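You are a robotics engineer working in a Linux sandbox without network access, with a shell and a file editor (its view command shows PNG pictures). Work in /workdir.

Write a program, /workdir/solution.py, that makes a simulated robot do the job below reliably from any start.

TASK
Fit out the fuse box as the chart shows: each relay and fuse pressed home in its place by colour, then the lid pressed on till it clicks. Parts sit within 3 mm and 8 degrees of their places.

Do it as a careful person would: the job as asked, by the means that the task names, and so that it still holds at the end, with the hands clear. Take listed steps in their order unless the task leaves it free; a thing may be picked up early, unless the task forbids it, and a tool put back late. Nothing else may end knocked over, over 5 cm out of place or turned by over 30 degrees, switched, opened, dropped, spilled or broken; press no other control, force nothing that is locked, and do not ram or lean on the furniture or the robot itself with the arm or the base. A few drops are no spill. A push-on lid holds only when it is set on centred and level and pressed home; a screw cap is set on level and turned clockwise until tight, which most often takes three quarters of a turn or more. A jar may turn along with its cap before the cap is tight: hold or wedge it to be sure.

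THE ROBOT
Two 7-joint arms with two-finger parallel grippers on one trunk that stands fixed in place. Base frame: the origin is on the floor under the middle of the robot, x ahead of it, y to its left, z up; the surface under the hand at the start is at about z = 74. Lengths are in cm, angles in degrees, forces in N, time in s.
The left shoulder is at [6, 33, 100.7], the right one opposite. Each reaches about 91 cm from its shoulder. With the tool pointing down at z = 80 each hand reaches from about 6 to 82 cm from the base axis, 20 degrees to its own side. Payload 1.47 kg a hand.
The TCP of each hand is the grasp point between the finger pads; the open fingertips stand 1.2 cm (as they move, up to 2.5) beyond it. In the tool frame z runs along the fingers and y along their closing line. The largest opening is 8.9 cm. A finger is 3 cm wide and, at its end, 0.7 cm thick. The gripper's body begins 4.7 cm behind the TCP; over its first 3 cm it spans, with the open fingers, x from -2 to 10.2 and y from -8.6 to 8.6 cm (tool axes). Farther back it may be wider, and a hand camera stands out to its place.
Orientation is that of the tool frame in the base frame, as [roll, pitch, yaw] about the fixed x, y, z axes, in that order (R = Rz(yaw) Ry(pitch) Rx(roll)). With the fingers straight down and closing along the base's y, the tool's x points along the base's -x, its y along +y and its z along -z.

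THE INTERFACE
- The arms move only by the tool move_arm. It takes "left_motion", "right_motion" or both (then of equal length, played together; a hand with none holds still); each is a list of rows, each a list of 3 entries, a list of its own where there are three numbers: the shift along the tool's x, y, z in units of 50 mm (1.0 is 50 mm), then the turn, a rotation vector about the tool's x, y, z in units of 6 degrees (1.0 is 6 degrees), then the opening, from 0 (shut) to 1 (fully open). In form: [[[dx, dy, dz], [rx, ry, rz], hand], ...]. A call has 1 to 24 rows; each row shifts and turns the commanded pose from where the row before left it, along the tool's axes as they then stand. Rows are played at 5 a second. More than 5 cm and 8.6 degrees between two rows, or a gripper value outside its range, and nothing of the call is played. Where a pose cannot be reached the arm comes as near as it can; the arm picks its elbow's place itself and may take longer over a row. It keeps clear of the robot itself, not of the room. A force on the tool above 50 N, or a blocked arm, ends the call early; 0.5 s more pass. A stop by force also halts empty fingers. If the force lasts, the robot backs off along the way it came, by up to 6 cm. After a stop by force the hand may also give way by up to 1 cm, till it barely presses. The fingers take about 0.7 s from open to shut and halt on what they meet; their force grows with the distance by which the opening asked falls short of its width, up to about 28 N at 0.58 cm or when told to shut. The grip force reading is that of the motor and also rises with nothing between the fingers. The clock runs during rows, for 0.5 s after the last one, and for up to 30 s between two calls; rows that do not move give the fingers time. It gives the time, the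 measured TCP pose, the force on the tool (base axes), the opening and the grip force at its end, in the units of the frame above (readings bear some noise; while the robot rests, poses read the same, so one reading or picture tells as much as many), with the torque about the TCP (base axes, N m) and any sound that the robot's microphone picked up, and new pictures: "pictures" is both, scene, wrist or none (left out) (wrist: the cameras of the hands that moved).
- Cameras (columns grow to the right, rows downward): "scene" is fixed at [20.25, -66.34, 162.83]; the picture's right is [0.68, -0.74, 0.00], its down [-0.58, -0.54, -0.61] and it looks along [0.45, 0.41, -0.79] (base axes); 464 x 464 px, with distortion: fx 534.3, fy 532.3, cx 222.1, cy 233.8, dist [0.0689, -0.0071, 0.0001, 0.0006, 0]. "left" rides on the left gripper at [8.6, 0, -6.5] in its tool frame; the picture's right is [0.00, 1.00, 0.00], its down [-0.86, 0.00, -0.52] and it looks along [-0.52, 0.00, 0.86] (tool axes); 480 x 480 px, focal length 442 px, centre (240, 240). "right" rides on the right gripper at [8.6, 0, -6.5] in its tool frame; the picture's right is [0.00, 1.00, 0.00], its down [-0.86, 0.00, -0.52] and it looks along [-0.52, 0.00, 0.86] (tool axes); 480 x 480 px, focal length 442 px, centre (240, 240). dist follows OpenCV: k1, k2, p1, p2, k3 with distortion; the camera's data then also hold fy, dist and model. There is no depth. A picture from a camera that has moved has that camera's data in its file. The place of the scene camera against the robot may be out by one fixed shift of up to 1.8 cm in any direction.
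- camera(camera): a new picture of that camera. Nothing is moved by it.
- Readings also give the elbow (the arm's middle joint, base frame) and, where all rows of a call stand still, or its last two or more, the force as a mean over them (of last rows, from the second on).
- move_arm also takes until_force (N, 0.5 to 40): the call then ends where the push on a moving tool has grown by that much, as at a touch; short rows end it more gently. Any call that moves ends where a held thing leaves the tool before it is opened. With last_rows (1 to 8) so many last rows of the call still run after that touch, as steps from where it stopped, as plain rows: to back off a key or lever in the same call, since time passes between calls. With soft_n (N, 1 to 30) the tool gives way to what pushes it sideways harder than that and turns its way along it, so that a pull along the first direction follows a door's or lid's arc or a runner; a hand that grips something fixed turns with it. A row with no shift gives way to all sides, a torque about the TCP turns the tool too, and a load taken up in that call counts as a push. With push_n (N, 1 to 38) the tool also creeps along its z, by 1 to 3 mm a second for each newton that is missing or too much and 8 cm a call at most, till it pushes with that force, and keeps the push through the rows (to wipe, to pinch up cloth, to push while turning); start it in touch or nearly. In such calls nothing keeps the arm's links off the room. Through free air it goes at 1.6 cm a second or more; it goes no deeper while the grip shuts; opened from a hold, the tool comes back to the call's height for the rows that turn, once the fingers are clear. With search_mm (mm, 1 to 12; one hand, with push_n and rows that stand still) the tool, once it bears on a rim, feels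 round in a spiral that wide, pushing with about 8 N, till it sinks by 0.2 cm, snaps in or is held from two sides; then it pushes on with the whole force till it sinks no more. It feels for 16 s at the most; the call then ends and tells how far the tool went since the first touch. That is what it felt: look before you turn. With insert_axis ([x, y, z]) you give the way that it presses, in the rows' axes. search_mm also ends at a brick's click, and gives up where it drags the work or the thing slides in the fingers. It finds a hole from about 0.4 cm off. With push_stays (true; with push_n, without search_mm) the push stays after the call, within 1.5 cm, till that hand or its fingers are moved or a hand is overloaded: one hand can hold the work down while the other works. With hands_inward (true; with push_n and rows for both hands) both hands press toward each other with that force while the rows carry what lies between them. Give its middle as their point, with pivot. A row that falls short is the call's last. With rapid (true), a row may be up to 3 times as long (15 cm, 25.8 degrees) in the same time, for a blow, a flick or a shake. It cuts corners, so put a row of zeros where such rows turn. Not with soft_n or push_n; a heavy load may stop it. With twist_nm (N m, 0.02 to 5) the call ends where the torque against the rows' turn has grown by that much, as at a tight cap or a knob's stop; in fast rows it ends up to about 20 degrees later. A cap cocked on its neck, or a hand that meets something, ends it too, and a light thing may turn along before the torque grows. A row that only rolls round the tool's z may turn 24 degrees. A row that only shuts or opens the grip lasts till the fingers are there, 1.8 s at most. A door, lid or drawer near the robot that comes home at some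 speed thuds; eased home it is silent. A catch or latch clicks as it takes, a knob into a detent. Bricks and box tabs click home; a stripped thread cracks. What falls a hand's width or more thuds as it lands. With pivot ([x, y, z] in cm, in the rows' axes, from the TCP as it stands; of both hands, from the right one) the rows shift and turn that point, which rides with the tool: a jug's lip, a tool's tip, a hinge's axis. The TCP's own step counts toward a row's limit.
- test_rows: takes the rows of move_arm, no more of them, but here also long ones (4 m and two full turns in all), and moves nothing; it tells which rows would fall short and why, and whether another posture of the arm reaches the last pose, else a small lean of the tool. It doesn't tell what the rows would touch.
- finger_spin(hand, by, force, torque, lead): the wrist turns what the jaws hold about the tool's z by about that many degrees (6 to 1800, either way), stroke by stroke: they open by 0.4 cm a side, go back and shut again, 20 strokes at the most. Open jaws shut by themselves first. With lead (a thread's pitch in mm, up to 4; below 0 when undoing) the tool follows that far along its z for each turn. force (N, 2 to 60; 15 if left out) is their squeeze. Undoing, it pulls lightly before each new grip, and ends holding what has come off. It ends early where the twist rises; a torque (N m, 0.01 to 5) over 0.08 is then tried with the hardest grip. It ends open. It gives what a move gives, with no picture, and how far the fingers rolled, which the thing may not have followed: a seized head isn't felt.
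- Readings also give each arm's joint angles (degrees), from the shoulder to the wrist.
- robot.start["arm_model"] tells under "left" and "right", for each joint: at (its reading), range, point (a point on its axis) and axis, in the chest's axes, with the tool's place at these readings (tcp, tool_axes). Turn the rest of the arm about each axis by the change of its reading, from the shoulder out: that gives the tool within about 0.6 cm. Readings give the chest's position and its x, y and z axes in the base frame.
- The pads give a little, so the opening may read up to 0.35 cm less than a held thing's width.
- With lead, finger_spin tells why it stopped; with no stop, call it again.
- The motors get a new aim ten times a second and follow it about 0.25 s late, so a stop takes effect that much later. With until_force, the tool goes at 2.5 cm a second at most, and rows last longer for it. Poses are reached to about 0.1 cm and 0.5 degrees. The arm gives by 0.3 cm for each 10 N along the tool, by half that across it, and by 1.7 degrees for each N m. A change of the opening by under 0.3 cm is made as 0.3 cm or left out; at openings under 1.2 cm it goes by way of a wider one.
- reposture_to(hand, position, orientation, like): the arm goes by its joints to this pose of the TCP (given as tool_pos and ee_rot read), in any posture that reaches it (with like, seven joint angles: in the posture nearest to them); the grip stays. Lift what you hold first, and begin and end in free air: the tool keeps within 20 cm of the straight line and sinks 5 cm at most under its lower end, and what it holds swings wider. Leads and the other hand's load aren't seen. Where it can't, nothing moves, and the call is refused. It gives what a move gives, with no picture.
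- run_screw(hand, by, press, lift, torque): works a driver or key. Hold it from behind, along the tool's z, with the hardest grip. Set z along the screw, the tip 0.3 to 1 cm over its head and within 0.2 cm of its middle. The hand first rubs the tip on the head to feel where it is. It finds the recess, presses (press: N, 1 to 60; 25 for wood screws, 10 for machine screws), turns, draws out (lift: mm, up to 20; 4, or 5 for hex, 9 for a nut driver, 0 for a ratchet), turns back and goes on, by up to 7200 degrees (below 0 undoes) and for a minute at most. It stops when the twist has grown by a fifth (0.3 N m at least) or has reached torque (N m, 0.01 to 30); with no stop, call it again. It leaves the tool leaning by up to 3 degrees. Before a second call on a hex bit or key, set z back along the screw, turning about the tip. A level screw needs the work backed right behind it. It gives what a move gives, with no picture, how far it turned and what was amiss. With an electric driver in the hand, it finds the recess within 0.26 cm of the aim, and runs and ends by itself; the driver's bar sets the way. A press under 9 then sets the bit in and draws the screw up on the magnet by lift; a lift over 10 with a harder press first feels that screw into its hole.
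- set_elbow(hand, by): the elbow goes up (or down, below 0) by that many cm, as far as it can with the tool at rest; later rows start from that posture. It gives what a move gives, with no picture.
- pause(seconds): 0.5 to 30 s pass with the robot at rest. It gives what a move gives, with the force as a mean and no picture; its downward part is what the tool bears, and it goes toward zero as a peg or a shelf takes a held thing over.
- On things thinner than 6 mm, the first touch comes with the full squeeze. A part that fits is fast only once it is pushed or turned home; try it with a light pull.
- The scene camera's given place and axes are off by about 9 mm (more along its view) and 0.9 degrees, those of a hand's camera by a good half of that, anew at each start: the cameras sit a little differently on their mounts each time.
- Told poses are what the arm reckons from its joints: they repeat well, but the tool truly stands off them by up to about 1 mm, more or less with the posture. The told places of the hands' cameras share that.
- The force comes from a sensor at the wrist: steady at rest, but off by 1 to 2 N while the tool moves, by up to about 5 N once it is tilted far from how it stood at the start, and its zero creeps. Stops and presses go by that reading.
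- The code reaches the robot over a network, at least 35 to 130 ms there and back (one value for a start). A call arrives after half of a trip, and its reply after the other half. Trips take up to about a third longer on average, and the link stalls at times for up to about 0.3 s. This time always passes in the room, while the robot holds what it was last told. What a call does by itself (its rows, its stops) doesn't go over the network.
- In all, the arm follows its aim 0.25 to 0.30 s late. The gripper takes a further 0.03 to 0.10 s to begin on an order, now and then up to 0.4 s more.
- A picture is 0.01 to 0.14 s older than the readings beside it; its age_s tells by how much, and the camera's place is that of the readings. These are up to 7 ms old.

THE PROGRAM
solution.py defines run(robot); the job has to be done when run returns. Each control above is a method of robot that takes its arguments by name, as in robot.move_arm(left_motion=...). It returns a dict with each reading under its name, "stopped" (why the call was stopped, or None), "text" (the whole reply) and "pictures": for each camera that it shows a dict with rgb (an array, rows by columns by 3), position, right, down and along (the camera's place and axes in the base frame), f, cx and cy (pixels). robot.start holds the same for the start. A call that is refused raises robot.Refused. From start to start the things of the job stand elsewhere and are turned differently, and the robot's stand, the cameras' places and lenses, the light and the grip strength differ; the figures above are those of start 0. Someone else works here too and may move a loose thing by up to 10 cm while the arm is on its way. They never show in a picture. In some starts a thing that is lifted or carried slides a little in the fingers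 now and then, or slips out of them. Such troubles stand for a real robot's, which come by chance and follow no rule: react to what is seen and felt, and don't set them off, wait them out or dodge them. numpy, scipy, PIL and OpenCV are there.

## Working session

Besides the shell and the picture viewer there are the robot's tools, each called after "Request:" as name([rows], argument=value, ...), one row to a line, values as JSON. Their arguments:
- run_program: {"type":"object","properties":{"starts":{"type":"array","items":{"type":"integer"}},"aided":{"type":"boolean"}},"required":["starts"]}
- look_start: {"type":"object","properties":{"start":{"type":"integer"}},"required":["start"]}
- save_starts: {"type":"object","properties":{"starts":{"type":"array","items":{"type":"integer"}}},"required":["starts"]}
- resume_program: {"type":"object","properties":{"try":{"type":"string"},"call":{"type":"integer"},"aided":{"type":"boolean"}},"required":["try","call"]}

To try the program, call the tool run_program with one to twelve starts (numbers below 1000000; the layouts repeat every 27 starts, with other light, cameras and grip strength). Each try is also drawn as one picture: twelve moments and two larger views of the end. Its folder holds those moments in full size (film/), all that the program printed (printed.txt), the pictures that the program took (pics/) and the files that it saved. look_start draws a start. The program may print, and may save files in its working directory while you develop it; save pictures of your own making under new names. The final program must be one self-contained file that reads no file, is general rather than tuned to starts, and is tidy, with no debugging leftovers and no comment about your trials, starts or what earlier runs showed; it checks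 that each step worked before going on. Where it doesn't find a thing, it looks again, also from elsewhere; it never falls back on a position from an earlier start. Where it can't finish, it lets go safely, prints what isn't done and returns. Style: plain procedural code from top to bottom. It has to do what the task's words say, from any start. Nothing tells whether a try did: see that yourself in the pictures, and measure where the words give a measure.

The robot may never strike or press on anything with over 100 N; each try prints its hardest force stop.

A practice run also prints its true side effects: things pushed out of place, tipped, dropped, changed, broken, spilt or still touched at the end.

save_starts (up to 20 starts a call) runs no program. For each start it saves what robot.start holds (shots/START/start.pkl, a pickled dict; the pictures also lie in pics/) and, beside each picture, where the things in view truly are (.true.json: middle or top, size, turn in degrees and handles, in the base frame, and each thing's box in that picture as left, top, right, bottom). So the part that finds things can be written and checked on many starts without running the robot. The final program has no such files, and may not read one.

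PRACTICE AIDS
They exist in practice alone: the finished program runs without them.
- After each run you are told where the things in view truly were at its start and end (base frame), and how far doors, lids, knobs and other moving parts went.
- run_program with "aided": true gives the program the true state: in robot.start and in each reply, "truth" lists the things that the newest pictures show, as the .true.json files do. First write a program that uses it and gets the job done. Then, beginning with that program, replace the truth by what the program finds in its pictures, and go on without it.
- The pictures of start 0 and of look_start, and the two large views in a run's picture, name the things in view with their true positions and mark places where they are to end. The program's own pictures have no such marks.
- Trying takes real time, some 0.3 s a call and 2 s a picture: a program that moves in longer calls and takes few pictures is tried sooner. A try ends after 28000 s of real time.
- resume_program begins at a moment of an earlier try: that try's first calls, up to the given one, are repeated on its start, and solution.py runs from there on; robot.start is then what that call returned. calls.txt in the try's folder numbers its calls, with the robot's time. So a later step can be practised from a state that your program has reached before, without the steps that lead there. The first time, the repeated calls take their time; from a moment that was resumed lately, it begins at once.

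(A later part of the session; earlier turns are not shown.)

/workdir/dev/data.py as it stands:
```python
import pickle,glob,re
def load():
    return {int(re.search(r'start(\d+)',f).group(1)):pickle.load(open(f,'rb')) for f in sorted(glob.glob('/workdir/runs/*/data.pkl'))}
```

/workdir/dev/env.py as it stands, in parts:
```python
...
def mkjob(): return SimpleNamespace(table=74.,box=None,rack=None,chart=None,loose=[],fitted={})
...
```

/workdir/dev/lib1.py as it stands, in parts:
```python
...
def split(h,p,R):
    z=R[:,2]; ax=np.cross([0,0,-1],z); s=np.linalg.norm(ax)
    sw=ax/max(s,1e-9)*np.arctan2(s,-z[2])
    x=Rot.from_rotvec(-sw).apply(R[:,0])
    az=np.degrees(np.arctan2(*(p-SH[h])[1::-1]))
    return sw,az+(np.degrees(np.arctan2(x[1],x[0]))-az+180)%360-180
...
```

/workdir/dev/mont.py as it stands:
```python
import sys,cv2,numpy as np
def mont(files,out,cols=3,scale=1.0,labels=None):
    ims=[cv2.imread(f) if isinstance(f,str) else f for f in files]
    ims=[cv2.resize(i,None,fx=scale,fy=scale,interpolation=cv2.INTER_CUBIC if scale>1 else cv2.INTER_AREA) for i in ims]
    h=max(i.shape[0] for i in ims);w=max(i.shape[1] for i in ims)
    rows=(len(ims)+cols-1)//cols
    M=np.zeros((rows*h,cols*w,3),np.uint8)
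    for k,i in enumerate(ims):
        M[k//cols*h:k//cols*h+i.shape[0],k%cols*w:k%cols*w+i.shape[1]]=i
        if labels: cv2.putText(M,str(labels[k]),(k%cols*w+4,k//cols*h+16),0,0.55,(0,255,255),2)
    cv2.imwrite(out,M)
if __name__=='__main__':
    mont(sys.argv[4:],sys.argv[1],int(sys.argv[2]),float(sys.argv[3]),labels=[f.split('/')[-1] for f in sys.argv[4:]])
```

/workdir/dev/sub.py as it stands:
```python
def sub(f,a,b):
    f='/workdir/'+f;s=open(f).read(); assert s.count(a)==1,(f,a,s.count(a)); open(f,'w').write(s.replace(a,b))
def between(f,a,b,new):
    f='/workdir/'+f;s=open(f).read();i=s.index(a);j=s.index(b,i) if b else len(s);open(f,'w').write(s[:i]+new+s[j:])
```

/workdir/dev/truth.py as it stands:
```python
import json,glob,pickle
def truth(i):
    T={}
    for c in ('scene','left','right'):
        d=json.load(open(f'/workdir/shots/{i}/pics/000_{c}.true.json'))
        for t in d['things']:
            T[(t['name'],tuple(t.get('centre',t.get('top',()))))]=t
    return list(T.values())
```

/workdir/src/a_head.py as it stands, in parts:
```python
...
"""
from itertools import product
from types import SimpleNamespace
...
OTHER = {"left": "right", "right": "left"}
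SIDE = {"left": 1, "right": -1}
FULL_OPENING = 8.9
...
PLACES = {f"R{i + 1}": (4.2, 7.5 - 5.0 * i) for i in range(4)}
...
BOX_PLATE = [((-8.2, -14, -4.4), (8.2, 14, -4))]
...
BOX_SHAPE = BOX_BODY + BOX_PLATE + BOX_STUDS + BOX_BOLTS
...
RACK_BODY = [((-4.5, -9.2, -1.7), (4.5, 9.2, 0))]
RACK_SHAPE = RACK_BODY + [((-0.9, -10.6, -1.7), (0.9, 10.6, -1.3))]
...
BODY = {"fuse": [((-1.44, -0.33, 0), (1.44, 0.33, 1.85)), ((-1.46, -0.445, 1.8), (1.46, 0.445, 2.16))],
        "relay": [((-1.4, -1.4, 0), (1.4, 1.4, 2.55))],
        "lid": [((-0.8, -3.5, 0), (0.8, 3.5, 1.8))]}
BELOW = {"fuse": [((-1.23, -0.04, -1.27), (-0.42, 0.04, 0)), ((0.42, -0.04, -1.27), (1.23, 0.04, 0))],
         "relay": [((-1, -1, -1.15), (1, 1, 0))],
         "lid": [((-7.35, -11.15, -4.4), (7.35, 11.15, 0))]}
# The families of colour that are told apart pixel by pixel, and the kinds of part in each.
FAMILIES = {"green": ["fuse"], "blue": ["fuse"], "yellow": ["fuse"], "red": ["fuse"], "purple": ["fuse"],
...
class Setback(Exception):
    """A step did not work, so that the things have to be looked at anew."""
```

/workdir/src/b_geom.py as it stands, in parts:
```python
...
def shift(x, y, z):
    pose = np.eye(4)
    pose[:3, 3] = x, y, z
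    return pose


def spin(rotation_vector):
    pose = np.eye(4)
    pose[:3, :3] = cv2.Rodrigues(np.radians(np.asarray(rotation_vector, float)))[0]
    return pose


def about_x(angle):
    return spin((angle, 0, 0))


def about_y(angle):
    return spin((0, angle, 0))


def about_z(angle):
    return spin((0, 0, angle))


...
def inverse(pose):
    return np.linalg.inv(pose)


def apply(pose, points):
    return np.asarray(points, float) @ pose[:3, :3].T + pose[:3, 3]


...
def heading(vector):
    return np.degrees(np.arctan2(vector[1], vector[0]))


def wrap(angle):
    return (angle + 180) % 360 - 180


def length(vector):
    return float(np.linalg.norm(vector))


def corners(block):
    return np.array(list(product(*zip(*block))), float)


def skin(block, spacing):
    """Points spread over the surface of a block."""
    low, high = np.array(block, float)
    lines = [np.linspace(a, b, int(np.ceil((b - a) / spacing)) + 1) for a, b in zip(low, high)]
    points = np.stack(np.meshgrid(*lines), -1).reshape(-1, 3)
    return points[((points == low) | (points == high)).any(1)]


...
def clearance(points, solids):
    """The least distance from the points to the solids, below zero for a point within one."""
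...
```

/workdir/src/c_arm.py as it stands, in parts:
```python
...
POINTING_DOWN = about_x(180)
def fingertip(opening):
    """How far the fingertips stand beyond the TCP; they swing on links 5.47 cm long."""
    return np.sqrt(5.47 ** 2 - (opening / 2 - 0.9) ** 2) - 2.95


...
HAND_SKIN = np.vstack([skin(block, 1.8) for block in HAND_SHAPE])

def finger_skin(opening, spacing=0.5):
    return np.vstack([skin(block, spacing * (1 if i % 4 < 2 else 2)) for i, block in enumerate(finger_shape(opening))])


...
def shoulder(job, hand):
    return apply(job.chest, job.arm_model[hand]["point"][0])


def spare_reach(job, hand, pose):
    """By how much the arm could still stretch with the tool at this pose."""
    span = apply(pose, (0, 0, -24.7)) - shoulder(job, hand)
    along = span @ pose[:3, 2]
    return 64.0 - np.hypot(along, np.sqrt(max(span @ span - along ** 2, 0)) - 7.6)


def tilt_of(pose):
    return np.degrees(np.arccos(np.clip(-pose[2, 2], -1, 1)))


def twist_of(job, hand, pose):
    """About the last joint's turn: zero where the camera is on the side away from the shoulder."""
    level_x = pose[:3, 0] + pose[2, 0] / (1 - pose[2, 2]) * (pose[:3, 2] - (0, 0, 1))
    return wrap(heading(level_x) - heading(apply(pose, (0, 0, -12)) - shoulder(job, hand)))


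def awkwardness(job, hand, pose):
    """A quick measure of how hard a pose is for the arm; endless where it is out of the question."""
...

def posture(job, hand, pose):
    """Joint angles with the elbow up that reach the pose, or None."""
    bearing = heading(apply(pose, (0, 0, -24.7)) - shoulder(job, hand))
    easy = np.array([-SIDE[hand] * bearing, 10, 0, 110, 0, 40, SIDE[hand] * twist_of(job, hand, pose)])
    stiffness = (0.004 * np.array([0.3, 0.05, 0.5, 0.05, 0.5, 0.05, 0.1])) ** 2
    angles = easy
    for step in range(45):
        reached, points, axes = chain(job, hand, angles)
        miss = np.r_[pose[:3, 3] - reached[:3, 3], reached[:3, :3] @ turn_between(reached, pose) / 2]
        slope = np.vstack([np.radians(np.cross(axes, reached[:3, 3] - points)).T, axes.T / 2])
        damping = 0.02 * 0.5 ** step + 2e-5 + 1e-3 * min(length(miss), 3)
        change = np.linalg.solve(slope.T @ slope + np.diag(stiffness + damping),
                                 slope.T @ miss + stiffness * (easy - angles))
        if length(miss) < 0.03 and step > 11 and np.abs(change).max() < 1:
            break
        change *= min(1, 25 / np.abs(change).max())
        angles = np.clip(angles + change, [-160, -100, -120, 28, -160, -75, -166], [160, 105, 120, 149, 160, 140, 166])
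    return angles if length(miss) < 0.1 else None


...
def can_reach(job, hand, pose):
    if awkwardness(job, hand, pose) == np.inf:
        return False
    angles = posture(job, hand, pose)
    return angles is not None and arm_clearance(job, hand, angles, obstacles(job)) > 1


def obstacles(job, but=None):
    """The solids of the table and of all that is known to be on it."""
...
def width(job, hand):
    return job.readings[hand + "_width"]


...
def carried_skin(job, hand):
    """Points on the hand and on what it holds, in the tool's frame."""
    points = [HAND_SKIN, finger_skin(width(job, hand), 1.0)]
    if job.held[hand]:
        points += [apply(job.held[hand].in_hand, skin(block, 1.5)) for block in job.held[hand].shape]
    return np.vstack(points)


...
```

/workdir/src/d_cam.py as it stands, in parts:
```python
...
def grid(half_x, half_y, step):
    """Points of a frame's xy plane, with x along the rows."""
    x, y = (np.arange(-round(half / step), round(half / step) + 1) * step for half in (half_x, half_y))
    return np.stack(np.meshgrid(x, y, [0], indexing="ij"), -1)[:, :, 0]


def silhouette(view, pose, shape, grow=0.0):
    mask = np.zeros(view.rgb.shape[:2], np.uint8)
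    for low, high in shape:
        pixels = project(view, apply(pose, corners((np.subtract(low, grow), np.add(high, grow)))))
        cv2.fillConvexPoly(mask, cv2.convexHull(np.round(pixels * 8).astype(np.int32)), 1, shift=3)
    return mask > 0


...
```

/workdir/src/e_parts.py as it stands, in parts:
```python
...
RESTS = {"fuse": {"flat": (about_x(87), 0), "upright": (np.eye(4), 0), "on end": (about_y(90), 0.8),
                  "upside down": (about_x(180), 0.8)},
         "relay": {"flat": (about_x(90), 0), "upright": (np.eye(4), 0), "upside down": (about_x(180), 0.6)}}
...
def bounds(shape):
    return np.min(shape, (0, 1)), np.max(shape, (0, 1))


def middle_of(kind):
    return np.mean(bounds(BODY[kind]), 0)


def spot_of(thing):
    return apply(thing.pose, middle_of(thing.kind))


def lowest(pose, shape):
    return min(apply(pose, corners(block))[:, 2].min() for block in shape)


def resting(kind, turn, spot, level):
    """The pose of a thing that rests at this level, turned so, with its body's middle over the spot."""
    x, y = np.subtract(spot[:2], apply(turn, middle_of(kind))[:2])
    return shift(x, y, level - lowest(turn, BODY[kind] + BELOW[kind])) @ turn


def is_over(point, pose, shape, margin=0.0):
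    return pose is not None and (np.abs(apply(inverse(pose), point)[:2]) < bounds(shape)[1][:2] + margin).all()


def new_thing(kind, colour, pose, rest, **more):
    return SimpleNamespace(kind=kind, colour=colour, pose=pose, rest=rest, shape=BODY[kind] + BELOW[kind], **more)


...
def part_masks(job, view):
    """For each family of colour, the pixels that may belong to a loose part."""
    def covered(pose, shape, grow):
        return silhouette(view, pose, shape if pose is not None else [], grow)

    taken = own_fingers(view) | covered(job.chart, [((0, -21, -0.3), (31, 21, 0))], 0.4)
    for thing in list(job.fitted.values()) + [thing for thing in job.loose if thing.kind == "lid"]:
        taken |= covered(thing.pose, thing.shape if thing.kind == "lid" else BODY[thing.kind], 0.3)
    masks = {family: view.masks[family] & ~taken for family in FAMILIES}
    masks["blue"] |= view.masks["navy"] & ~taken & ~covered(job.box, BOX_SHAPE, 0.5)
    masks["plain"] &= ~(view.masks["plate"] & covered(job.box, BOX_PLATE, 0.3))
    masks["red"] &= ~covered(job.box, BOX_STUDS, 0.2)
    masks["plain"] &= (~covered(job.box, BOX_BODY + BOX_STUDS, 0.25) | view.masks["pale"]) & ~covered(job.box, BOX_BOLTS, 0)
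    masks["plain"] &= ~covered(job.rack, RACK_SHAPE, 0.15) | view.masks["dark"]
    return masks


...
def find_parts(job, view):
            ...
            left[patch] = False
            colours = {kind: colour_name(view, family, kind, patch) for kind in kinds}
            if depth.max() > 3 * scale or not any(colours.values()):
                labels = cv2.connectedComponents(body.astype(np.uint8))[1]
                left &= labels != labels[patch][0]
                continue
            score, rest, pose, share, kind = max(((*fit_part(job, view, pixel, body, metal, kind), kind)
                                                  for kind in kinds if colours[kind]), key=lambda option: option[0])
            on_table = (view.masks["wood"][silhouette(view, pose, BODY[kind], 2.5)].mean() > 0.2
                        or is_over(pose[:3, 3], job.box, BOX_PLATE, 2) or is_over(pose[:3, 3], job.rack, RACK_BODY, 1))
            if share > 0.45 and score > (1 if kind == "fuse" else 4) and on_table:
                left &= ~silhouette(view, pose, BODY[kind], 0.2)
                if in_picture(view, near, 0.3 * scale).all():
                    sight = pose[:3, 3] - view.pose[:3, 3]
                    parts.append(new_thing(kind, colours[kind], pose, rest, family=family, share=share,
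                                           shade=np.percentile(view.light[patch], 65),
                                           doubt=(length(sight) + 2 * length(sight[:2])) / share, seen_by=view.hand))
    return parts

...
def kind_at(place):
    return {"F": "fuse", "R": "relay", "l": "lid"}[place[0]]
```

```bash
cd /workdir/dev && python - <<'E'
from sub import *
sub('src/e_parts.py','''    """For each family of colour, the pixels that may belong to a loose part."""''','''    """For each family of colour the pixels that may belong to a loose part, and those of known surroundings."""''')
sub('src/e_parts.py','''| view.masks["dark"]
    return masks''','''| view.masks["dark"]
    masks["known"] = view.masks["wood"] | taken | covered(job.box, BOX_SHAPE, 0) | covered(job.rack, RACK_SHAPE, 0)
    return masks''')
sub('src/e_parts.py','''            on_table = (view.masks["wood"][silhouette(view, pose, BODY[kind], 2.5)].mean() > 0.2
                        or is_over(pose[:3, 3], job.box, BOX_PLATE, 2) or is_over(pose[:3, 3], job.rack, RACK_BODY, 1))
            if share > 0.45 and''','''            on_table = masks["known"][silhouette(view, pose, BODY[kind], 3)].mean() > 0.6
            if share > 0.4 and''')
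E
cat > /workdir/src/g_plan.py <<'E'
# ---------------------------------------------------------------- planning

# How high the hand comes in over a grasp or a goal.
HOVER = 4.0


def raised(pose, height):
    return shift(0, 0, height) @ pose


def turned_about(point, rotation_vector):
    return shift(*point) @ spin(rotation_vector) @ shift(*-point)


def span_between_pads(thing, in_hand):
    """Where a thing's shape begins and ends along the closing line."""
    shape = thing.shape if abs(in_hand[1, 2]) > 0.7 else BODY[thing.kind]
    along = apply(in_hand, np.vstack([corners(block) for block in shape]))[:, 1]
    return along.min(), along.max()


def grasps(thing, axes=(0, 1, 2), tilts=range(-60, 61, 5), offsets=(0, -0.8, 0.8, -1.5, 1.5), rises=(0, 0.4, 0.8)):
    """Ways to take a thing as it rests: its pose in the tool's frame, and how poor that hold is."""
    low, high = bounds(BODY[thing.kind])
    bulk = low + (high - low) * np.array(list(product(np.linspace(0.05, 0.95, 10), repeat=3)))
    floor = lowest(thing.pose, BODY[thing.kind]) + (GRIP_FOOT[thing.kind] if thing.rest == "upright" else 0.17)
    for axis, flip, tilt, offset, rise in product(axes, (90, -90), tilts, offsets, rises):
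        if abs(thing.pose[2, axis]) > 0.5:
            continue
        tool = (shift(*spot_of(thing)) @ about_z(heading(thing.pose[:, axis]) + flip) @ POINTING_DOWN
                @ about_y(tilt) @ shift(offset, 0, 0))
        first, last = span_between_pads(thing, inverse(tool) @ thing.pose)
        tip = fingertip(last - first)
        depth = (tool[2, 3] - 1.5 * abs(tool[2, 0]) - floor - rise) / -tool[2, 2]
        in_hand = inverse(tool @ shift(0, (first + last) / 2, depth - tip)) @ thing.pose
        x, _, z = apply(in_hand, bulk).T
        covered = np.mean((np.abs(x) < 1.5) & (z < tip) & (np.abs(x) + z < tip + 1.25))
        if covered > 0.08:
            yield in_hand, 0.2 / covered + 0.3 * abs(offset) + GRIP_COST[thing.kind][axis]


def room_for_hand(pose, opening, solids):
    """How much room the open fingers have beside things; below zero where the hand does not fit."""
    near = [(middle, half) for middle, half in solids if length(middle[:3, 3] - pose[:3, 3]) < length(half) + 22]
    fingers = apply(pose, finger_skin(round(opening, 1)))
    if clearance(fingers, near[:1]) < 0.1 or clearance(apply(pose, HAND_SKIN), near) < 0.7:
        return -1.0
    return min(clearance(fingers, near[1:]) - 0.08, 1.0)


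def cheapest_move(job, thing, hands, holds, goals_for, skews=(0,)):
    """The easiest way for one hand to take a thing and bring it to one of its goals, or None.

    goals_for gives the goal poses of the thing, each with a cost, for a way of holding it. A skew
    turns the open hand against the thing, which then squares up between the closing pads.
    """
    solids, takes, best = obstacles(job, thing), [], SimpleNamespace(cost=np.inf)
    for (in_hand, poorness), skew, hand in product(holds, skews, hands):
        grasp = turned_about(spot_of(thing), (0, 0, skew)) @ thing.pose @ inverse(in_hand)
        tried = sum(length(grasp[:3] - other[:3]) < 0.9 for other in job.failed_grasps)
        takes.append((poorness + abs(skew) / 12 + tried + awkwardness(job, hand, grasp), hand, in_hand, grasp))
    for cost, hand, in_hand, grasp in sorted(takes, key=lambda take: take[0]):
        if cost >= best.cost:
            break
        size = np.ptp(span_between_pads(thing, in_hand))
        gape = 2 * np.abs(span_between_pads(thing, inverse(grasp) @ thing.pose)).max()
        room, opening = max((min(room_for_hand(grasp, gape + 2 * gap, solids), gap), gape + 2 * gap) for gap in (0.6, 0.3))
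        if room <= 0 or opening > FULL_OPENING:
            continue
        cost += 0.15 / max(room, 0.05)
        ends = [(cost + extra + awkwardness(job, hand, goal @ inverse(in_hand)), goal) for goal, extra in goals_for(in_hand)
                if cost + extra < best.cost]
        for total, goal in sorted(ends, key=lambda end: end[0])[:12]:
            end = goal @ inverse(in_hand)
            if total < best.cost and room_for_hand(end, size + 0.8, solids) > 0:
                if not all(can_reach(job, hand, pose) for pose in (grasp, raised(grasp, HOVER))):
                    break
                if all(can_reach(job, hand, pose) for pose in (end, raised(end, HOVER + 1))):
                    best = SimpleNamespace(cost=total, hand=hand, thing=thing, in_hand=in_hand, grasp=grasp,
                                           opening=opening, size=size, goal=goal)
    return best if best.cost < np.inf else None


def seats(job, hand, place):
    """The poses in which a thing sits right in its place; only relays have a right way round."""
    x, y = PLACES.get(place, (0, 0))
    seat = job.box_for[hand] @ shift(x, y, LID_SEAT if place == "lid" else 0)
    return [seat] if kind_at(place) == "relay" else [seat, seat @ about_z(180)]


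def plan_fitting(job, thing, place):
    """Straight from where an upright thing stands into its place."""
    if thing.rest != "upright":
        return None
    holds = list(grasps(thing, (1,) if thing.kind == "fuse" else (0, 1), range(-45, 46, 5), (0, -0.8, 0.8), (0,)))
    plans = [cheapest_move(job, thing, [hand], holds, lambda _: [(seat, 0) for seat in seats(job, hand, place)])
             for hand in OTHER]
    return min(filter(None, plans), key=lambda plan: plan.cost, default=None)


def fitting_hand(job):
    return min(OTHER, key=lambda hand: length(shoulder(job, hand) - job.box[:3, 3]))


def head_hold(depth):
    """A fuse's pose in a hand whose fingers reach this far over its head."""
    return shift(0, 0, fingertip(0.9) + bounds(BODY["fuse"])[1][2] - depth) @ POINTING_DOWN


def plan_handover(job, thing):
    """One hand takes a lying fuse by its ends and offers its head to the other one."""
    taker = fitting_hand(job)
    lies_clear = clearance(apply(thing.pose, skin(bounds(thing.shape), 0.4)), obstacles(job, thing)[1:]) > 0.05
    if thing.kind != "fuse" or thing.rest != "flat" or not lies_clear:
        return None
    offers = []
    for x, height in product((42, 46, 38), (9, 12, 15)):
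        taking = shift(x, 0, job.table + height) @ about_x(-45 * SIDE[taker]) @ POINTING_DOWN
        if room_for_hand(raised(taking, -1.5), 3, obstacles(job)) > 0 and can_reach(job, taker, taking):
            offers += [taking @ head_hold(0.9) @ about_z(turn) for turn in (0, 180)]

    def goals_for(in_hand):
        return [(offer, (offer[2, 3] - job.table) / 20) for offer in offers if tilt_of(offer @ inverse(in_hand)) < 90]

    holds = [hold for hold in grasps(thing, (0,), (0,), (-1.6, 1.6), (0,)) if inverse(hold[0])[2, 3] < 0]
    return cheapest_move(job, thing, [OTHER[taker]], holds, goals_for)


def free_spot(job, thing):
    """A place on the bare table, well away from other things, that both hands reach with ease."""
    solids = obstacles(job, thing)[1:]
    wish, room = ((46, 0), 8) if thing.kind != "lid" else ((48, 45 * SIDE[fitting_hand(job)]), 15)
    return max(grid(10, 20, 2).reshape(-1, 3) + (*wish, job.table),
               key=lambda spot: min(clearance(spot[None], solids), room) - 0.15 * length(spot[:2] - wish))


def rest_of(kind, pose):
    if abs(pose[2, 2]) > 0.7:
        return "upright" if pose[2, 2] > 0 else "upside down"
    return "on end" if kind == "fuse" and abs(pose[2, 0]) > 0.7 else "flat"


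def plan_regrip(job, thing):
    """To a free spot, turned over on the way if that brings the thing nearer to being fitted."""
    spot = free_spot(job, thing)

    def goals_for(in_hand):
        closing = (thing.pose @ inverse(in_hand))[:3, 1]
        for quarter in (0,) if thing.kind == "lid" else (0, 90, -90):
            turn = spin(closing * quarter) @ shift(*-thing.pose[:3, 3]) @ thing.pose
            pose, rest = resting(thing.kind, turn, spot, job.table), rest_of(thing.kind, turn)
            for yaw in range(0, 360, 30):
                goal = turned_about(spot, (0, 0, yaw)) @ pose
                yield goal, STEPS_LEFT[thing.kind][rest] * 8 + (1 + goal[0, 2]) * (rest == "flat")

    return cheapest_move(job, thing, OTHER, list(grasps(thing)), goals_for, (0,) if thing.rest == "upright" else (0, -15, 15, -28, 28))


def next_step(job, thing, place):
    """What is best done with a thing now: the way to take it, and the action that follows."""
    if plan := plan_fitting(job, thing, place):
        return plan, fit
    if plan := plan_handover(job, thing):
        return plan, hand_over
    if plan := plan_regrip(job, thing):
        return plan, set_down
    raise Setback(f"the {thing.colour} {thing.kind} cannot be taken as it lies")


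E
python - <<'E'
from sub import *
sub('src/a_head.py','''# The families of colour''','''# How far the fingertips stay above an upright body's underside, and how poor a grip along x, y and z is.
GRIP_FOOT = {"fuse": 0.7, "relay": 0.6, "lid": 0.2}
GRIP_COST = {"fuse": (0, 0, 3), "relay": (0, 0, 3), "lid": (0, 1, 0)}
# About how many more grips it takes before a thing that rests so can go to its place.
STEPS_LEFT = {"fuse": {"flat": 0, "on end": 1, "upright": 0.5, "upside down": 1},
              "relay": {"upright": 0, "flat": 1, "upside down": 2}, "lid": {"upright": 0}}
LID_SEAT = 3.2
# The families of colour''')
sub('src/a_head.py','from itertools','from functools import cache\nfrom itertools')
sub('src/c_arm.py','def finger_skin','@cache\ndef finger_skin')
sub('src/c_arm.py','finger_skin(width(job, hand), 1.0)','finger_skin(round(width(job, hand), 1), 1.0)')
E
python - <<'E'
import json
d=json.load(open('/workdir/shots/5/pics/000_scene.true.json'))
for t in d['things']:
    if 'fuse' not in t['name'][-4:]: print({k:v for k,v in t.items() if k!='box'})
E
```

```text
{'name': 'black relay', 'centre': [76.5, -0.8, 75.4], 'size': [2.8, 2.8, 3.7], 'yaw': -26.0, 'tilt': 90, 'foot_top_z': [74.0, 76.8]}
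{'name': 'grey relay', 'centre': [70.8, 10.3, 75.4], 'size': [2.8, 2.8, 3.7], 'yaw': 57.0, 'tilt': 90, 'foot_top_z': [74.0, 76.8]}
{'name': 'white relay', 'centre': [76.2, -7.3, 75.4], 'size': [2.8, 2.8, 3.7], 'yaw': 119.0, 'tilt': 90, 'foot_top_z': [74.0, 76.8]}
{'name': 'brown relay', 'centre': [81.7, 8.9, 75.4], 'size': [2.8, 2.8, 3.7], 'yaw': 51.0, 'tilt': 90, 'foot_top_z': [74.0, 76.8]}
{'name': 'fuse box lid', 'centre': [78.7, -54.0, 77.1], 'size': [22.3, 14.7, 6.2], 'yaw': -114.0, 'tilt': 0, 'foot_top_z': [74.0, 80.2]}
```

```bash
cd /workdir/dev && cat > t2.py <<'E'
from env import *
from truth import truth
import time
for n in ('fit','hand_over','set_down'): globals()[n]=n
def truejob(i):
    s=pickle.load(open(f'/workdir/shots/{i}/start.pkl','rb'));T=truth(i)
    job=mkjob();job.arm_model=s['arm_model'];job.chest=shift(*s['chest position']);job.failed_grasps=[]
    pur=[t for t in T if 'purple' in t['name']][0]['centre']
    job.box=shift(pur[0]+4.2,pur[1]-32.1,78.4);job.box_for={h:job.box for h in OTHER};job.rack=job.box@shift(-6.5,28.5,-2.7)
    for t in T:
        w=t['name'].split();c=np.array(t['centre'])
        if w[-1]=='chart': job.chart=shift(*c[:2],74)@about_z(t['yaw']+90)@shift(-10.1,0,0)@about_y(-60.5)
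        elif w[-1]=='lid': job.loose.append(new_thing('lid','black',shift(*c[:2],78.4)@about_z(t['yaw']+90),'upright'))
        elif w[-1] in('fuse','relay'):
            rest='upright' if t['tilt']<20 else 'flat';R=about_z(t['yaw']-90)@RESTS[w[-1]][rest][0]
            p=shift(*c)@R@shift(*-np.mean(bounds(BODY[w[-1]]+BELOW[w[-1]]),0))
            if rest=='flat':
                sp=apply(p,middle_of(w[-1]));p=resting(w[-1],R,sp,74.4 if is_over(sp,job.box,BOX_PLATE) else 74)
            job.loose.append(new_thing(w[-1],w[0],p,rest))
    return job
CH=dict(zip(list(PLACES)+['lid'],'black grey white brown orange green blue yellow green blue yellow red orange black'.split()))
if __name__=='__main__':
  for i in map(int,sys.argv[1:]):
    job=truejob(i);out=[];t0=time.time()
    for place,col in CH.items():
        c=[t for t in job.loose if t.kind==kind_at(place) and t.colour==col]
        if not c: out.append(place+':?');continue
        th=c[0];o=place+':'
        for k in range(5):
            try: p,a=next_step(job,th,place)
            except Setback: o+=f'XXX{spot_of(th)}';break
            o+=(a[0] if p.hand=='left' else a[0].upper())+(f'{p.cost%8:.0f}' if p.cost%8>3.5+1.5*(a=='set_down' and p.cost<8 and th.kind=='relay') else '')
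            if a=='set_down': th.pose=p.goal;th.rest=rest_of(th.kind,th.pose)
            else:
                th.pose=seats(job,'right',place)[0];job.loose=[t for t in job.loose if t is not th];job.fitted[place]=th;break
        out.append(o)
    print(i,job.box[:2,3],' '.join(out),round(time.time()-t0),flush=True)
E
export OMP_NUM_THREADS=1 OPENBLAS_NUM_THREADS=1; (python t2.py `seq 0 13` >/tmp/a 2>&1 & python t2.py `seq 14 26` >/tmp/b 2>&1; wait); cat /tmp/a /tmp/b | cut -c1-250
```

```text
Traceback (most recent call last):
  File "/workdir/dev/t2.py", line 30, in <module>
    try: p,a=next_step(job,th,place)
             ~~~~~~~~~^^^^^^^^^^^^^^
  File "/workdir/src/g_plan.py", line 166, in next_step
    return plan, set_down
                 ^^^^^^^^
NameError: name 'set_down' is not defined
Traceback (most recent call last):
  File "/workdir/dev/t2.py", line 30, in <module>
    try: p,a=next_step(job,th,place)
             ~~~~~~~~~^^^^^^^^^^^^^^
  File "/workdir/src/g_plan.py", line 166, in next_step
    return plan, set_down
                 ^^^^^^^^
NameError: name 'set_down' is not defined
```

```bash
cd /workdir/dev && sed -i 's/return plan, fit$/return plan, fit_in/' ../src/g_plan.py && sed -i "s/^for n in ('fit','hand_over','set_down'): globals()\[n\]=n/import env\nfor n in ('fit_in','hand_over','set_down'): setattr(env,n,n)/" t2.py
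export OMP_NUM_THREADS=1 OPENBLAS_NUM_THREADS=1; (timeout 550 python t2.py `seq 0 13` >/tmp/a 2>&1 & timeout 550 python t2.py `seq 14 26` >/tmp/b 2>&1; wait); cat /tmp/a /tmp/b | cut -c1-250
```

```text
0 [ 63. -20.] R1:sF R2:sF R3:SSF R4:S6F F6:h F7:F F8:F F9:F F1:F F2:F F3:F F4:F F5:F lid:F 49
1 [ 63. -20.] R1:SF R2:ssF R3:SSF R4:sF F6:h F7:F F8:F F9:h F1:Sh4 F2:F F3:h4 F4:F F5:h lid:F 87
2 [ 63. -20.] R1:sF R2:sF R3:sF R4:S6F F6:h4 F7:F F8:F F9:sh4 F1:F F2:Sh4 F3:F F4:F F5:sh4 lid:F 38
3 [ 68. -15.] R1:ssF R2:sF R3:sF R4:F F6:h F7:F F8:F F9:h4 F1:F F2:S6h F3:F F4:F F5:h4 lid:F 38
4 [ 63. -30.] R1:SF R2:sF R3:sF R4:sF F6:h4 F7:F F8:F F9:h F1:F F2:F F3:h4 F4:F F5:F lid:F 37
5 [ 68. -25.] R1:sF R2:SF R3:ssF R4:SF F6:sh F7:F F8:F F9:F F1:h4 F2:h F3:h F4:sh4 F5:F lid:F 48
6 [ 68. -10.] R1:f R2:sF R3:sF R4:s5SF F6:h4 F7:h F8:F F9:f F1:f F2:f F3:h F4:f F5:f lid:F 39
7 [ 63. -10.] R1:Sf R2:f R3:ssF R4:ssF F6:h F7:h F8:F F9:f F1:h4 F2:Sh4 F3:f F4:h4 F5:h lid:F 46
8 [ 63. -20.] R1:sF R2:S5F R3:SF R4:ssF F6:h F7:F F8:F F9:h F1:F F2:F F3:h4 F4:F F5:h4 lid:F 60
9 [ 63. -10.] R1:sF R2:ssF R3:SF R4:SF F6:h F7:h F8:F F9:Sh4 F1:h F2:f F3:h F4:f F5:h lid:F 52
10 [ 63. -20.] R1:sF R2:sF R3:sF R4:sF F6:h4 F7:F F8:F F9:h F1:F F2:h F3:h4 F4:F F5:sh4 lid:F 28
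14 [ 63. -15.] R1:ssF R2:SF R3:ssF R4:ssF F6:F F7:h F8:F F9:h4 F1:h4 F2:sh4 F3:h4 F4:F F5:sh4 lid:F 105
15 [ 63. -20.] R1:SF R2:ssF R3:SF R4:ssF F6:F F7:F F8:F F9:h4 F1:h F2:F F3:h F4:F F5:h4 lid:F 81
16 [ 63. -25.] R1:F R2:sF R3:F R4:F F6:h F7:h4 F8:F F9:h4 F1:F F2:Sh4 F3:h4 F4:F F5:F lid:F 12
17 [ 68. -15.] R1:SF R2:sF R3:SsF R4:F F6:h F7:h F8:F F9:h4 F1:h F2:F F3:h4 F4:F F5:sh4 lid:F 33
18 [ 68. -15.] R1:SF R2:sF R3:S4SF R4:sF F6:h F7:F F8:F F9:h F1:h4 F2:Sh4 F3:h4 F4:F F5:F lid:F 40
19 [ 63. -10.] R1:Sf R2:sF R3:s6F R4:sF F6:h4 F7:f F8:F F9:f F1:Sh4 F2:h4 F3:h4 F4:f F5:h lid:F 28
20 [ 68. -10.] R1:f R2:sF R3:ssF R4:f4 F6:h F7:f F8:F F9:Sh4 F1:h4 F2:sh F3:h4 F4:f F5:h lid:F 28
21 [ 68. -25.] R1:s5F R2:sF R3:SSF R4:SF F6:h F7:h F8:Sh4 F9:h4 F1:Sh4 F2:sh4 F3:h4 F4:F F5:sh4 lid:F 34
22 [ 63. -20.] R1:SF R2:sF R3:SsF R4:SF F6:h F7:F F8:F F9:h4 F1:F F2:F F3:F F4:F F5:h4 lid:F 69
23 [ 63. -15.] R1:SF R2:ssF R3:F R4:sF F6:F F7:F F8:F F9:h F1:f F2:F F3:sh F4:F F5:h lid:F 67
24 [ 63. -20.] R1:s6F R2:s6F R3:s6F R4:SF F6:F F7:F F8:F F9:h4 F1:F F2:F F3:h F4:F F5:h lid:F 42
Traceback (most recent call last):
  File "/workdir/dev/t2.py", line 25, in <module>
    job=truejob(i);out=[];t0=time.time()
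  File "/workdir/dev/t2.py", line 9, in truejob
    pur=[t for t in T if 'purple' in t['name']][0]['centre']
        ~~~~~~~~~~~~~~~~~~~~~~~~~~~~~~~~~~~~~~~^^^
IndexError: list index out of range
```

```bash
cd /workdir/dev && python - <<'E'
from sub import *
between('src/c_arm.py','def spare_reach','def posture','''def twist_of(job, hand, poses):
    """About the last joint's turn at tool poses: zero where the camera is on the side away from the shoulder."""
    x, _, z, point = np.moveaxis(poses[..., :3, :], -1, 0)
    level_x = x + x[..., 2:] / (1.001 - z[..., 2:]) * (z - (0, 0, 1))
    return wrap(heading(level_x.T) - heading((point - 12 * z - shoulder(job, hand)).T)).T


def awkwardness(job, hand, poses):
    """A quick measure of how hard tool poses are for the arm; endless where they are out of the question."""
    z = poses[..., :3, 2]
    to_wrist = poses[..., :3, 3] - 24.7 * z - shoulder(job, hand)
    spare_reach = 64.0 - np.hypot((to_wrist * z).sum(-1), np.linalg.norm(np.cross(to_wrist, z), axis=-1) - 7.6)
    tilt, twist = np.degrees(np.arccos(np.clip(-z[..., 2], -1, 1))), np.abs(twist_of(job, hand, poses))
    return np.where((spare_reach < 0) | (tilt > 66) | (twist > 160), np.inf,
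                    (tilt / 40) ** 2 + (twist / 130) ** 4 + twist / 500 + np.maximum(0, 1 - spare_reach / 2))


''')
between('src/g_plan.py','def cheapest_move','def seats','''def cheapest(plans):
    return min(filter(None, plans), key=lambda plan: plan.cost, default=None)


def plan_move(job, hand, thing, holds, goals, skews=(0,)):
    """The easiest way for a hand to take a thing by one of the holds and bring it to one of the goals, or None.

    Each goal is a pose of the thing and a cost. A skew turns the open hand against the thing,
    which then squares up between the closing pads.
    """
    solids, takes, best = obstacles(job, thing), [], SimpleNamespace(cost=np.inf)
    if not goals:
        return None
    poses, extras = map(np.array, zip(*goals))
    skewed = np.array([turned_about(spot_of(thing), (0, 0, skew)) @ thing.pose for skew in skews])
    for in_hand, poorness in holds:
        end_costs, starts = extras + awkwardness(job, hand, poses @ inverse(in_hand)), skewed @ inverse(in_hand)
        for grasp, cost in zip(starts, poorness + np.abs(skews) / 12 + awkwardness(job, hand, starts)):
            failures = sum(length(grasp - failed) < 0.9 for failed in job.failed_grasps)
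            takes.append((cost + failures + end_costs, in_hand, grasp))
    for totals, in_hand, grasp in sorted(takes, key=lambda take: take[0].min()):
        if totals.min() >= best.cost - 0.25:
            break
        size = np.ptp(span_between_pads(thing, in_hand))
        gape = 2 * np.abs(span_between_pads(thing, inverse(grasp) @ thing.pose)).max()
        room, opening = max((min(room_for_hand(grasp, gape + 2 * gap, solids), gap), gape + 2 * gap) for gap in (0.6, 0.3))
        if room <= 0 or not all(can_reach(job, hand, pose) for pose in (grasp, raised(grasp, HOVER))):
            continue
        for index in np.argsort(totals)[:6]:
            total, end = totals[index] + 0.15 / max(room, 0.05), poses[index] @ inverse(in_hand)
            if (total < best.cost and room_for_hand(end, size + 0.8, solids) > 0
                    and all(can_reach(job, hand, pose) for pose in (end, raised(end, HOVER + 1)))):
                best = SimpleNamespace(cost=total, hand=hand, thing=thing, in_hand=in_hand, grasp=grasp,
                                       opening=opening, size=size, goal=poses[index])
    return best if best.cost < np.inf else None


''')
between('src/g_plan.py','    holds = list(grasps(thing, (1,)','def fitting_hand','''    holds = list(grasps(thing, (1,) if thing.kind == "fuse" else (0, 1), range(-45, 46, 5), (0, -0.8, 0.8), (0,)))
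    return cheapest(plan_move(job, hand, thing, holds, [(seat, 0) for seat in seats(job, hand, place)]) for hand in OTHER)


''')
between('src/g_plan.py','            offers += [taking','def free_spot','''            offers += [(taking @ head_hold(0.9) @ about_z(turn), height / 20) for turn in (0, 180)]
    holds = [hold for hold in grasps(thing, (0,), (0,), (-1.6, 1.6), (0,)) if inverse(hold[0])[2, 3] < 0]
    return plan_move(job, OTHER[taker], thing, holds, offers)


''')
between('src/g_plan.py','    spot = free_spot(job, thing)\n\n    def goals','def next_step','''    spot, ways = free_spot(job, thing), {}
    for axis, quarter in product(range(3), (0,) if thing.kind == "lid" else (0, 90, -90)):
        if abs(thing.pose[2, axis]) < 0.5:
            turn = spin(thing.pose[:3, axis] * quarter) @ shift(*-thing.pose[:3, 3]) @ thing.pose
            ways.setdefault(STEPS_LEFT[thing.kind][rest_of(thing.kind, turn)], []).append((axis, turn))
    skews = (0, -15, 15, -28, 28) if thing.rest == "flat" else (0,)
    for steps in sorted(ways):
        if plan := cheapest(plan_move(job, hand, thing, grasps(thing, (axis,)), table_goals(job, thing, turn, spot), skews)
                            for hand, (axis, turn) in product(OTHER, ways[steps])):
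            return plan
    return None


''')
sub('src/g_plan.py','def plan_regrip','''def table_goals(job, thing, turn, spot):
    """Poses all round for a thing that is turned so; one that lies is best taken with its top toward the robot."""
    poses = [resting(thing.kind, about_z(yaw) @ turn, spot, job.table) for yaw in range(0, 360, 20)]
    return [(pose, 1 + pose[0, 2]) for pose in poses]


def plan_regrip''')
sub('dev/t2.py',"""    pur=[t for t in T if 'purple' in t['name']][0]['centre']""","""    if i==25: T=load()[25]['truth']
    pur=[t for t in T if 'purple' in t['name']][0]['centre']""")
sub('dev/t2.py',"""(f'{p.cost%8:.0f}' if p.cost%8>3.5+1.5*(a=='set_down' and p.cost<8 and th.kind=='relay') else '')""","""(f'{p.cost:.0f}' if p.cost>{'s':6,'h':5,'f':2.5}[a[0]] else '')""")
E
export OMP_NUM_THREADS=1 OPENBLAS_NUM_THREADS=1; (timeout 550 python t2.py 1 5 6 11 12 13 >/tmp/a 2>&1 & timeout 550 python t2.py 14 19 20 25 26 >/tmp/b 2>&1; wait); cat /tmp/a /tmp/b | cut -c1-250
```

```text
1 [ 63. -20.] R1:SF R2:ssF R3:SSF R4:sF F6:h F7:F F8:F F9:h F1:Sh F2:F F3:h F4:F F5:h lid:F 35
5 [ 68. -25.] R1:sF R2:sF R3:ssF R4:SF F6:sh F7:F F8:F F9:F F1:h F2:h F3:h F4:sh F5:F lid:F 29
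6 [ 68. -10.] R1:f R2:sF R3:sF R4:sSF F6:h F7:h F8:F F9:f F1:f F2:f F3:h F4:f F5:f lid:F 14
11 [ 63. -20.] R1:sF R2:sF R3:sF R4:sF F6:F F7:F F8:F F9:h F1:F F2:F F3:sh F4:F F5:h lid:F 8
12 [ 68. -20.] R1:sSF R2:sF R3:SsF R4:s7F F6:h F7:h F8:h F9:h F1:F F2:Sh F3:h F4:F F5:h lid:F 16
13 [ 63. -15.] R1:S7F R2:ssF R3:SSF R4:s8F F6:F F7:F F8:h F9:F F1:f F2:F F3:F F4:F F5:h lid:F 23
14 [ 63. -15.] R1:ssF R2:SF R3:ssF R4:ssF F6:F F7:h F8:F F9:h F1:h F2:sh F3:h F4:F F5:sh lid:F 65
19 [ 63. -10.] R1:Sf R2:sF R3:s7F R4:s9F F6:h F7:f F8:F F9:f F1:Sh F2:h F3:h F4:f F5:h lid:F 8
20 [ 68. -10.] R1:f R2:sF R3:ssF R4:f4 F6:h F7:f F8:F F9:Sh F1:h F2:sh F3:h F4:f F5:h lid:F 18
25 [ 73. -25.] R1:SSF R2:ssF R3:SsF R4:S8F F6:Sh F7:F F8:F F9:F F1:h F2:Sh F3:Sh F4:F F5:F lid:F 38
26 [ 63. -15.] R1:F R2:ssF R3:sF R4:F3 F6:Sh F7:F F8:F F9:h F1:h F2:F F3:h F4:F F5:h lid:F 15
```

```bash
cd /workdir && cat dev/e3.py | tail -25 | cut -c1-220; grep -v "^$" runs/007_start0/printed.txt | cut -c1-200 | head -30
```

```text
      ('red',(58.8,8.5),(58.6,-23.6),(0,.2),25,dict(push_n=25,search_mm=4)),
      ('yellow',(54.2,12.1),(58.6,-20),(.2,0),40,dict(push_n=25,search_mm=4)),
      ('yellow',(54.2,15.7),(58.6,-16.4),(0,0),40,dict(push_n=25,soft_n=2)),
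      ):
        R=ori(0,tilt);s,c=np.sin(np.radians(tilt)),np.cos(np.radians(tilt))
        d=np.array([0,0,.6])-R@np.array([-1.1*min(1,tilt/30),0,2.1])+[0,0,.4]
        p=np.array([*src,75.7])+d
        quiet(jgo,robot,h,p+[0,0,7],R); grip(robot,h,2.2)
        fine(robot,h,p,R); grip(robot,h,0)
        rel(robot,h,[0,0,7],7)
        p=np.array([dst[0]+off[0],dst[1]+off[1],78.4])+d
        quiet(go,robot,h,p+[0,0,4.5],R)
        fine(robot,h,p+[0,0,1.6],R);snap(robot,h,'heldfuse')
        print(name,off,tilt,kw,'home',p);t=S['t']
        if tilt: kw['insert_axis']=(R.T@[0,0,-1]).tolist()
        try: still(robot,h,10,**kw)
        except robot.Refused as e: print(e)
        print('  ',round(S['t']-t,1),pose(h)[0],S[h+'_force'],[l for l in S['text'].split('\n') if not l.startswith(('left_','right_','chest','t:','left joints','right joints'))],[k for k in S if not k.startswith(('left'
        tr(robot,h,name,dst)
        for i in range(3):
            f=np.array(S[h+'_force'])
            if np.linalg.norm(f)<3:break
            rel(robot,h,[0,0,f[2]*.07],2,1);short(h,'   ease')
        grip(robot,h,2);quiet(go,robot,h,p+[0,0,6],R);tr(robot,h,name,dst,'seated')
    dump()
blue (0, 0.25) 0 {'push_n': 25, 'search_mm': 4} home [ 62.6  -21.55  81.5 ]
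   3.5 [ 62.64 -21.71  81.54] [0.9, 0.1, 0.3] ['the right tool went since the first touch: [-0.01, -0.01, -1.01]', 'heard: snap', 'stopped in row 10 (right hand): it sank and bears again, or is held f
  true blue fuse [62.6, -21.7, 78.9] 90.0 1 [77.1, 80.6]
  true blue fuse [62.6, -21.8, 78.9] 90.0 0 [77.1, 80.6]
blue (0.25, -0.15) 0 {'push_n': 25, 'search_mm': 4} home [ 62.85 -25.55  81.5 ]
   3.9 [ 62.69 -25.44  81.46] [-0.4, 0.2, 1.4] ['the right tool went since the first touch: [-0.13, 0.13, -1.22]', 'heard: snap', 'stopped in row 10 (right hand): it sank and bears again, or is held f
  true blue fuse [62.6, -25.4, 78.9] 90.0 1 [77.1, 80.6]
  true blue fuse [62.6, -25.4, 78.9] 90.0 1 [77.1, 80.6]
green (0.08, 0.08) 0 {'push_n': 25, 'soft_n': 2} home [ 62.68 -18.12  81.5 ]
   2.7 [ 62.64 -18.16  81.47] [-4.2, -1.8, 24.9] ['heard: snap'] ['stopped', 'text', 't', 'truth', 'arm_model', 'the right tool went since the first touch', 'heard', 'stopped in row 10 (right hand)']
  true green fuse [62.6, -18.2, 78.9] 90.0 1 [77.1, 80.6]
   ease [ 62.59 -18.19  81.48] [10.7, 2.4, -3.4] 0.88 27.9 
   ease [ 62.6  -18.19  81.48] [6.9, 1.7, 0.8] 0.88 28.2 
   ease [ 62.6  -18.19  81.48] [7.9, 2.0, -0.7] 0.88 27.9 
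  true green fuse [62.6, -18.2, 78.9] 90.0 0 [77.2, 80.6]
green (0, 0) 0 {'push_n': 25, 'search_mm': 3} home [ 62.6 -14.6  81.5]
   4.6 [ 62.6  -14.59  81.49] [0.7, 0.1, 0.0] ['the right tool went since the first touch: [0.0, 0.05, -0.75]', 'heard: snap', 'stopped in row 10 (right hand): it sank and bears again, or is held from
  true green fuse [62.6, -14.6, 78.9] 90.0 0 [77.1, 80.6]
  true green fuse [62.6, -14.6, 78.9] 90.0 0 [77.1, 80.6]
red (0, 0.2) 25 {'push_n': 25, 'search_mm': 4} home [ 58.54 -23.4   81.69]
   4.9 [ 58.58 -23.58  81.92] [2.2, 0.9, -3.9] ['the right tool went since the first touch: [-0.16, -0.17, -1.1]', 'stopped in row 10 (right hand): it sank and bears again, or is held from two sides; 
  true red fuse [58.6, -23.6, 79.0] 90.0 0 [77.3, 80.7]
   ease [ 58.58 -23.58  81.92] [-2.1, -0.2, 2.1] 0.88 28.4 
  true red fuse [58.6, -23.6, 79.0] 90.0 0 [77.3, 80.7]
yellow (0.2, 0) 40 {'push_n': 25, 'search_mm': 4} home [ 58.29 -20.    81.72]
   5.1 [ 58.12 -20.02  81.72] [-2.1, 0.4, 0.7] ['the right tool went since the first touch: [-0.28, -0.03, -1.29]', 'heard: snap', 'stopped in row 10 (right hand): it sank and bears again, or is held 
  true yellow fuse [58.6, -20.0, 78.9] 90.0 1 [77.1, 80.6]
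  true yellow fuse [58.6, -20.0, 78.9] 90.0 1 [77.1, 80.6]
yellow (0, 0) 40 {'push_n': 25, 'soft_n': 2} home [ 58.09 -16.4   81.72]
   2.7 [ 58.19 -16.42  81.99] [-3.4, -0.6, 23.5] [] ['stopped', 'text', 't', 'truth', 'arm_model', 'the right tool went since the first touch', 'heard', 'stopped in row 10 (right hand)']
```

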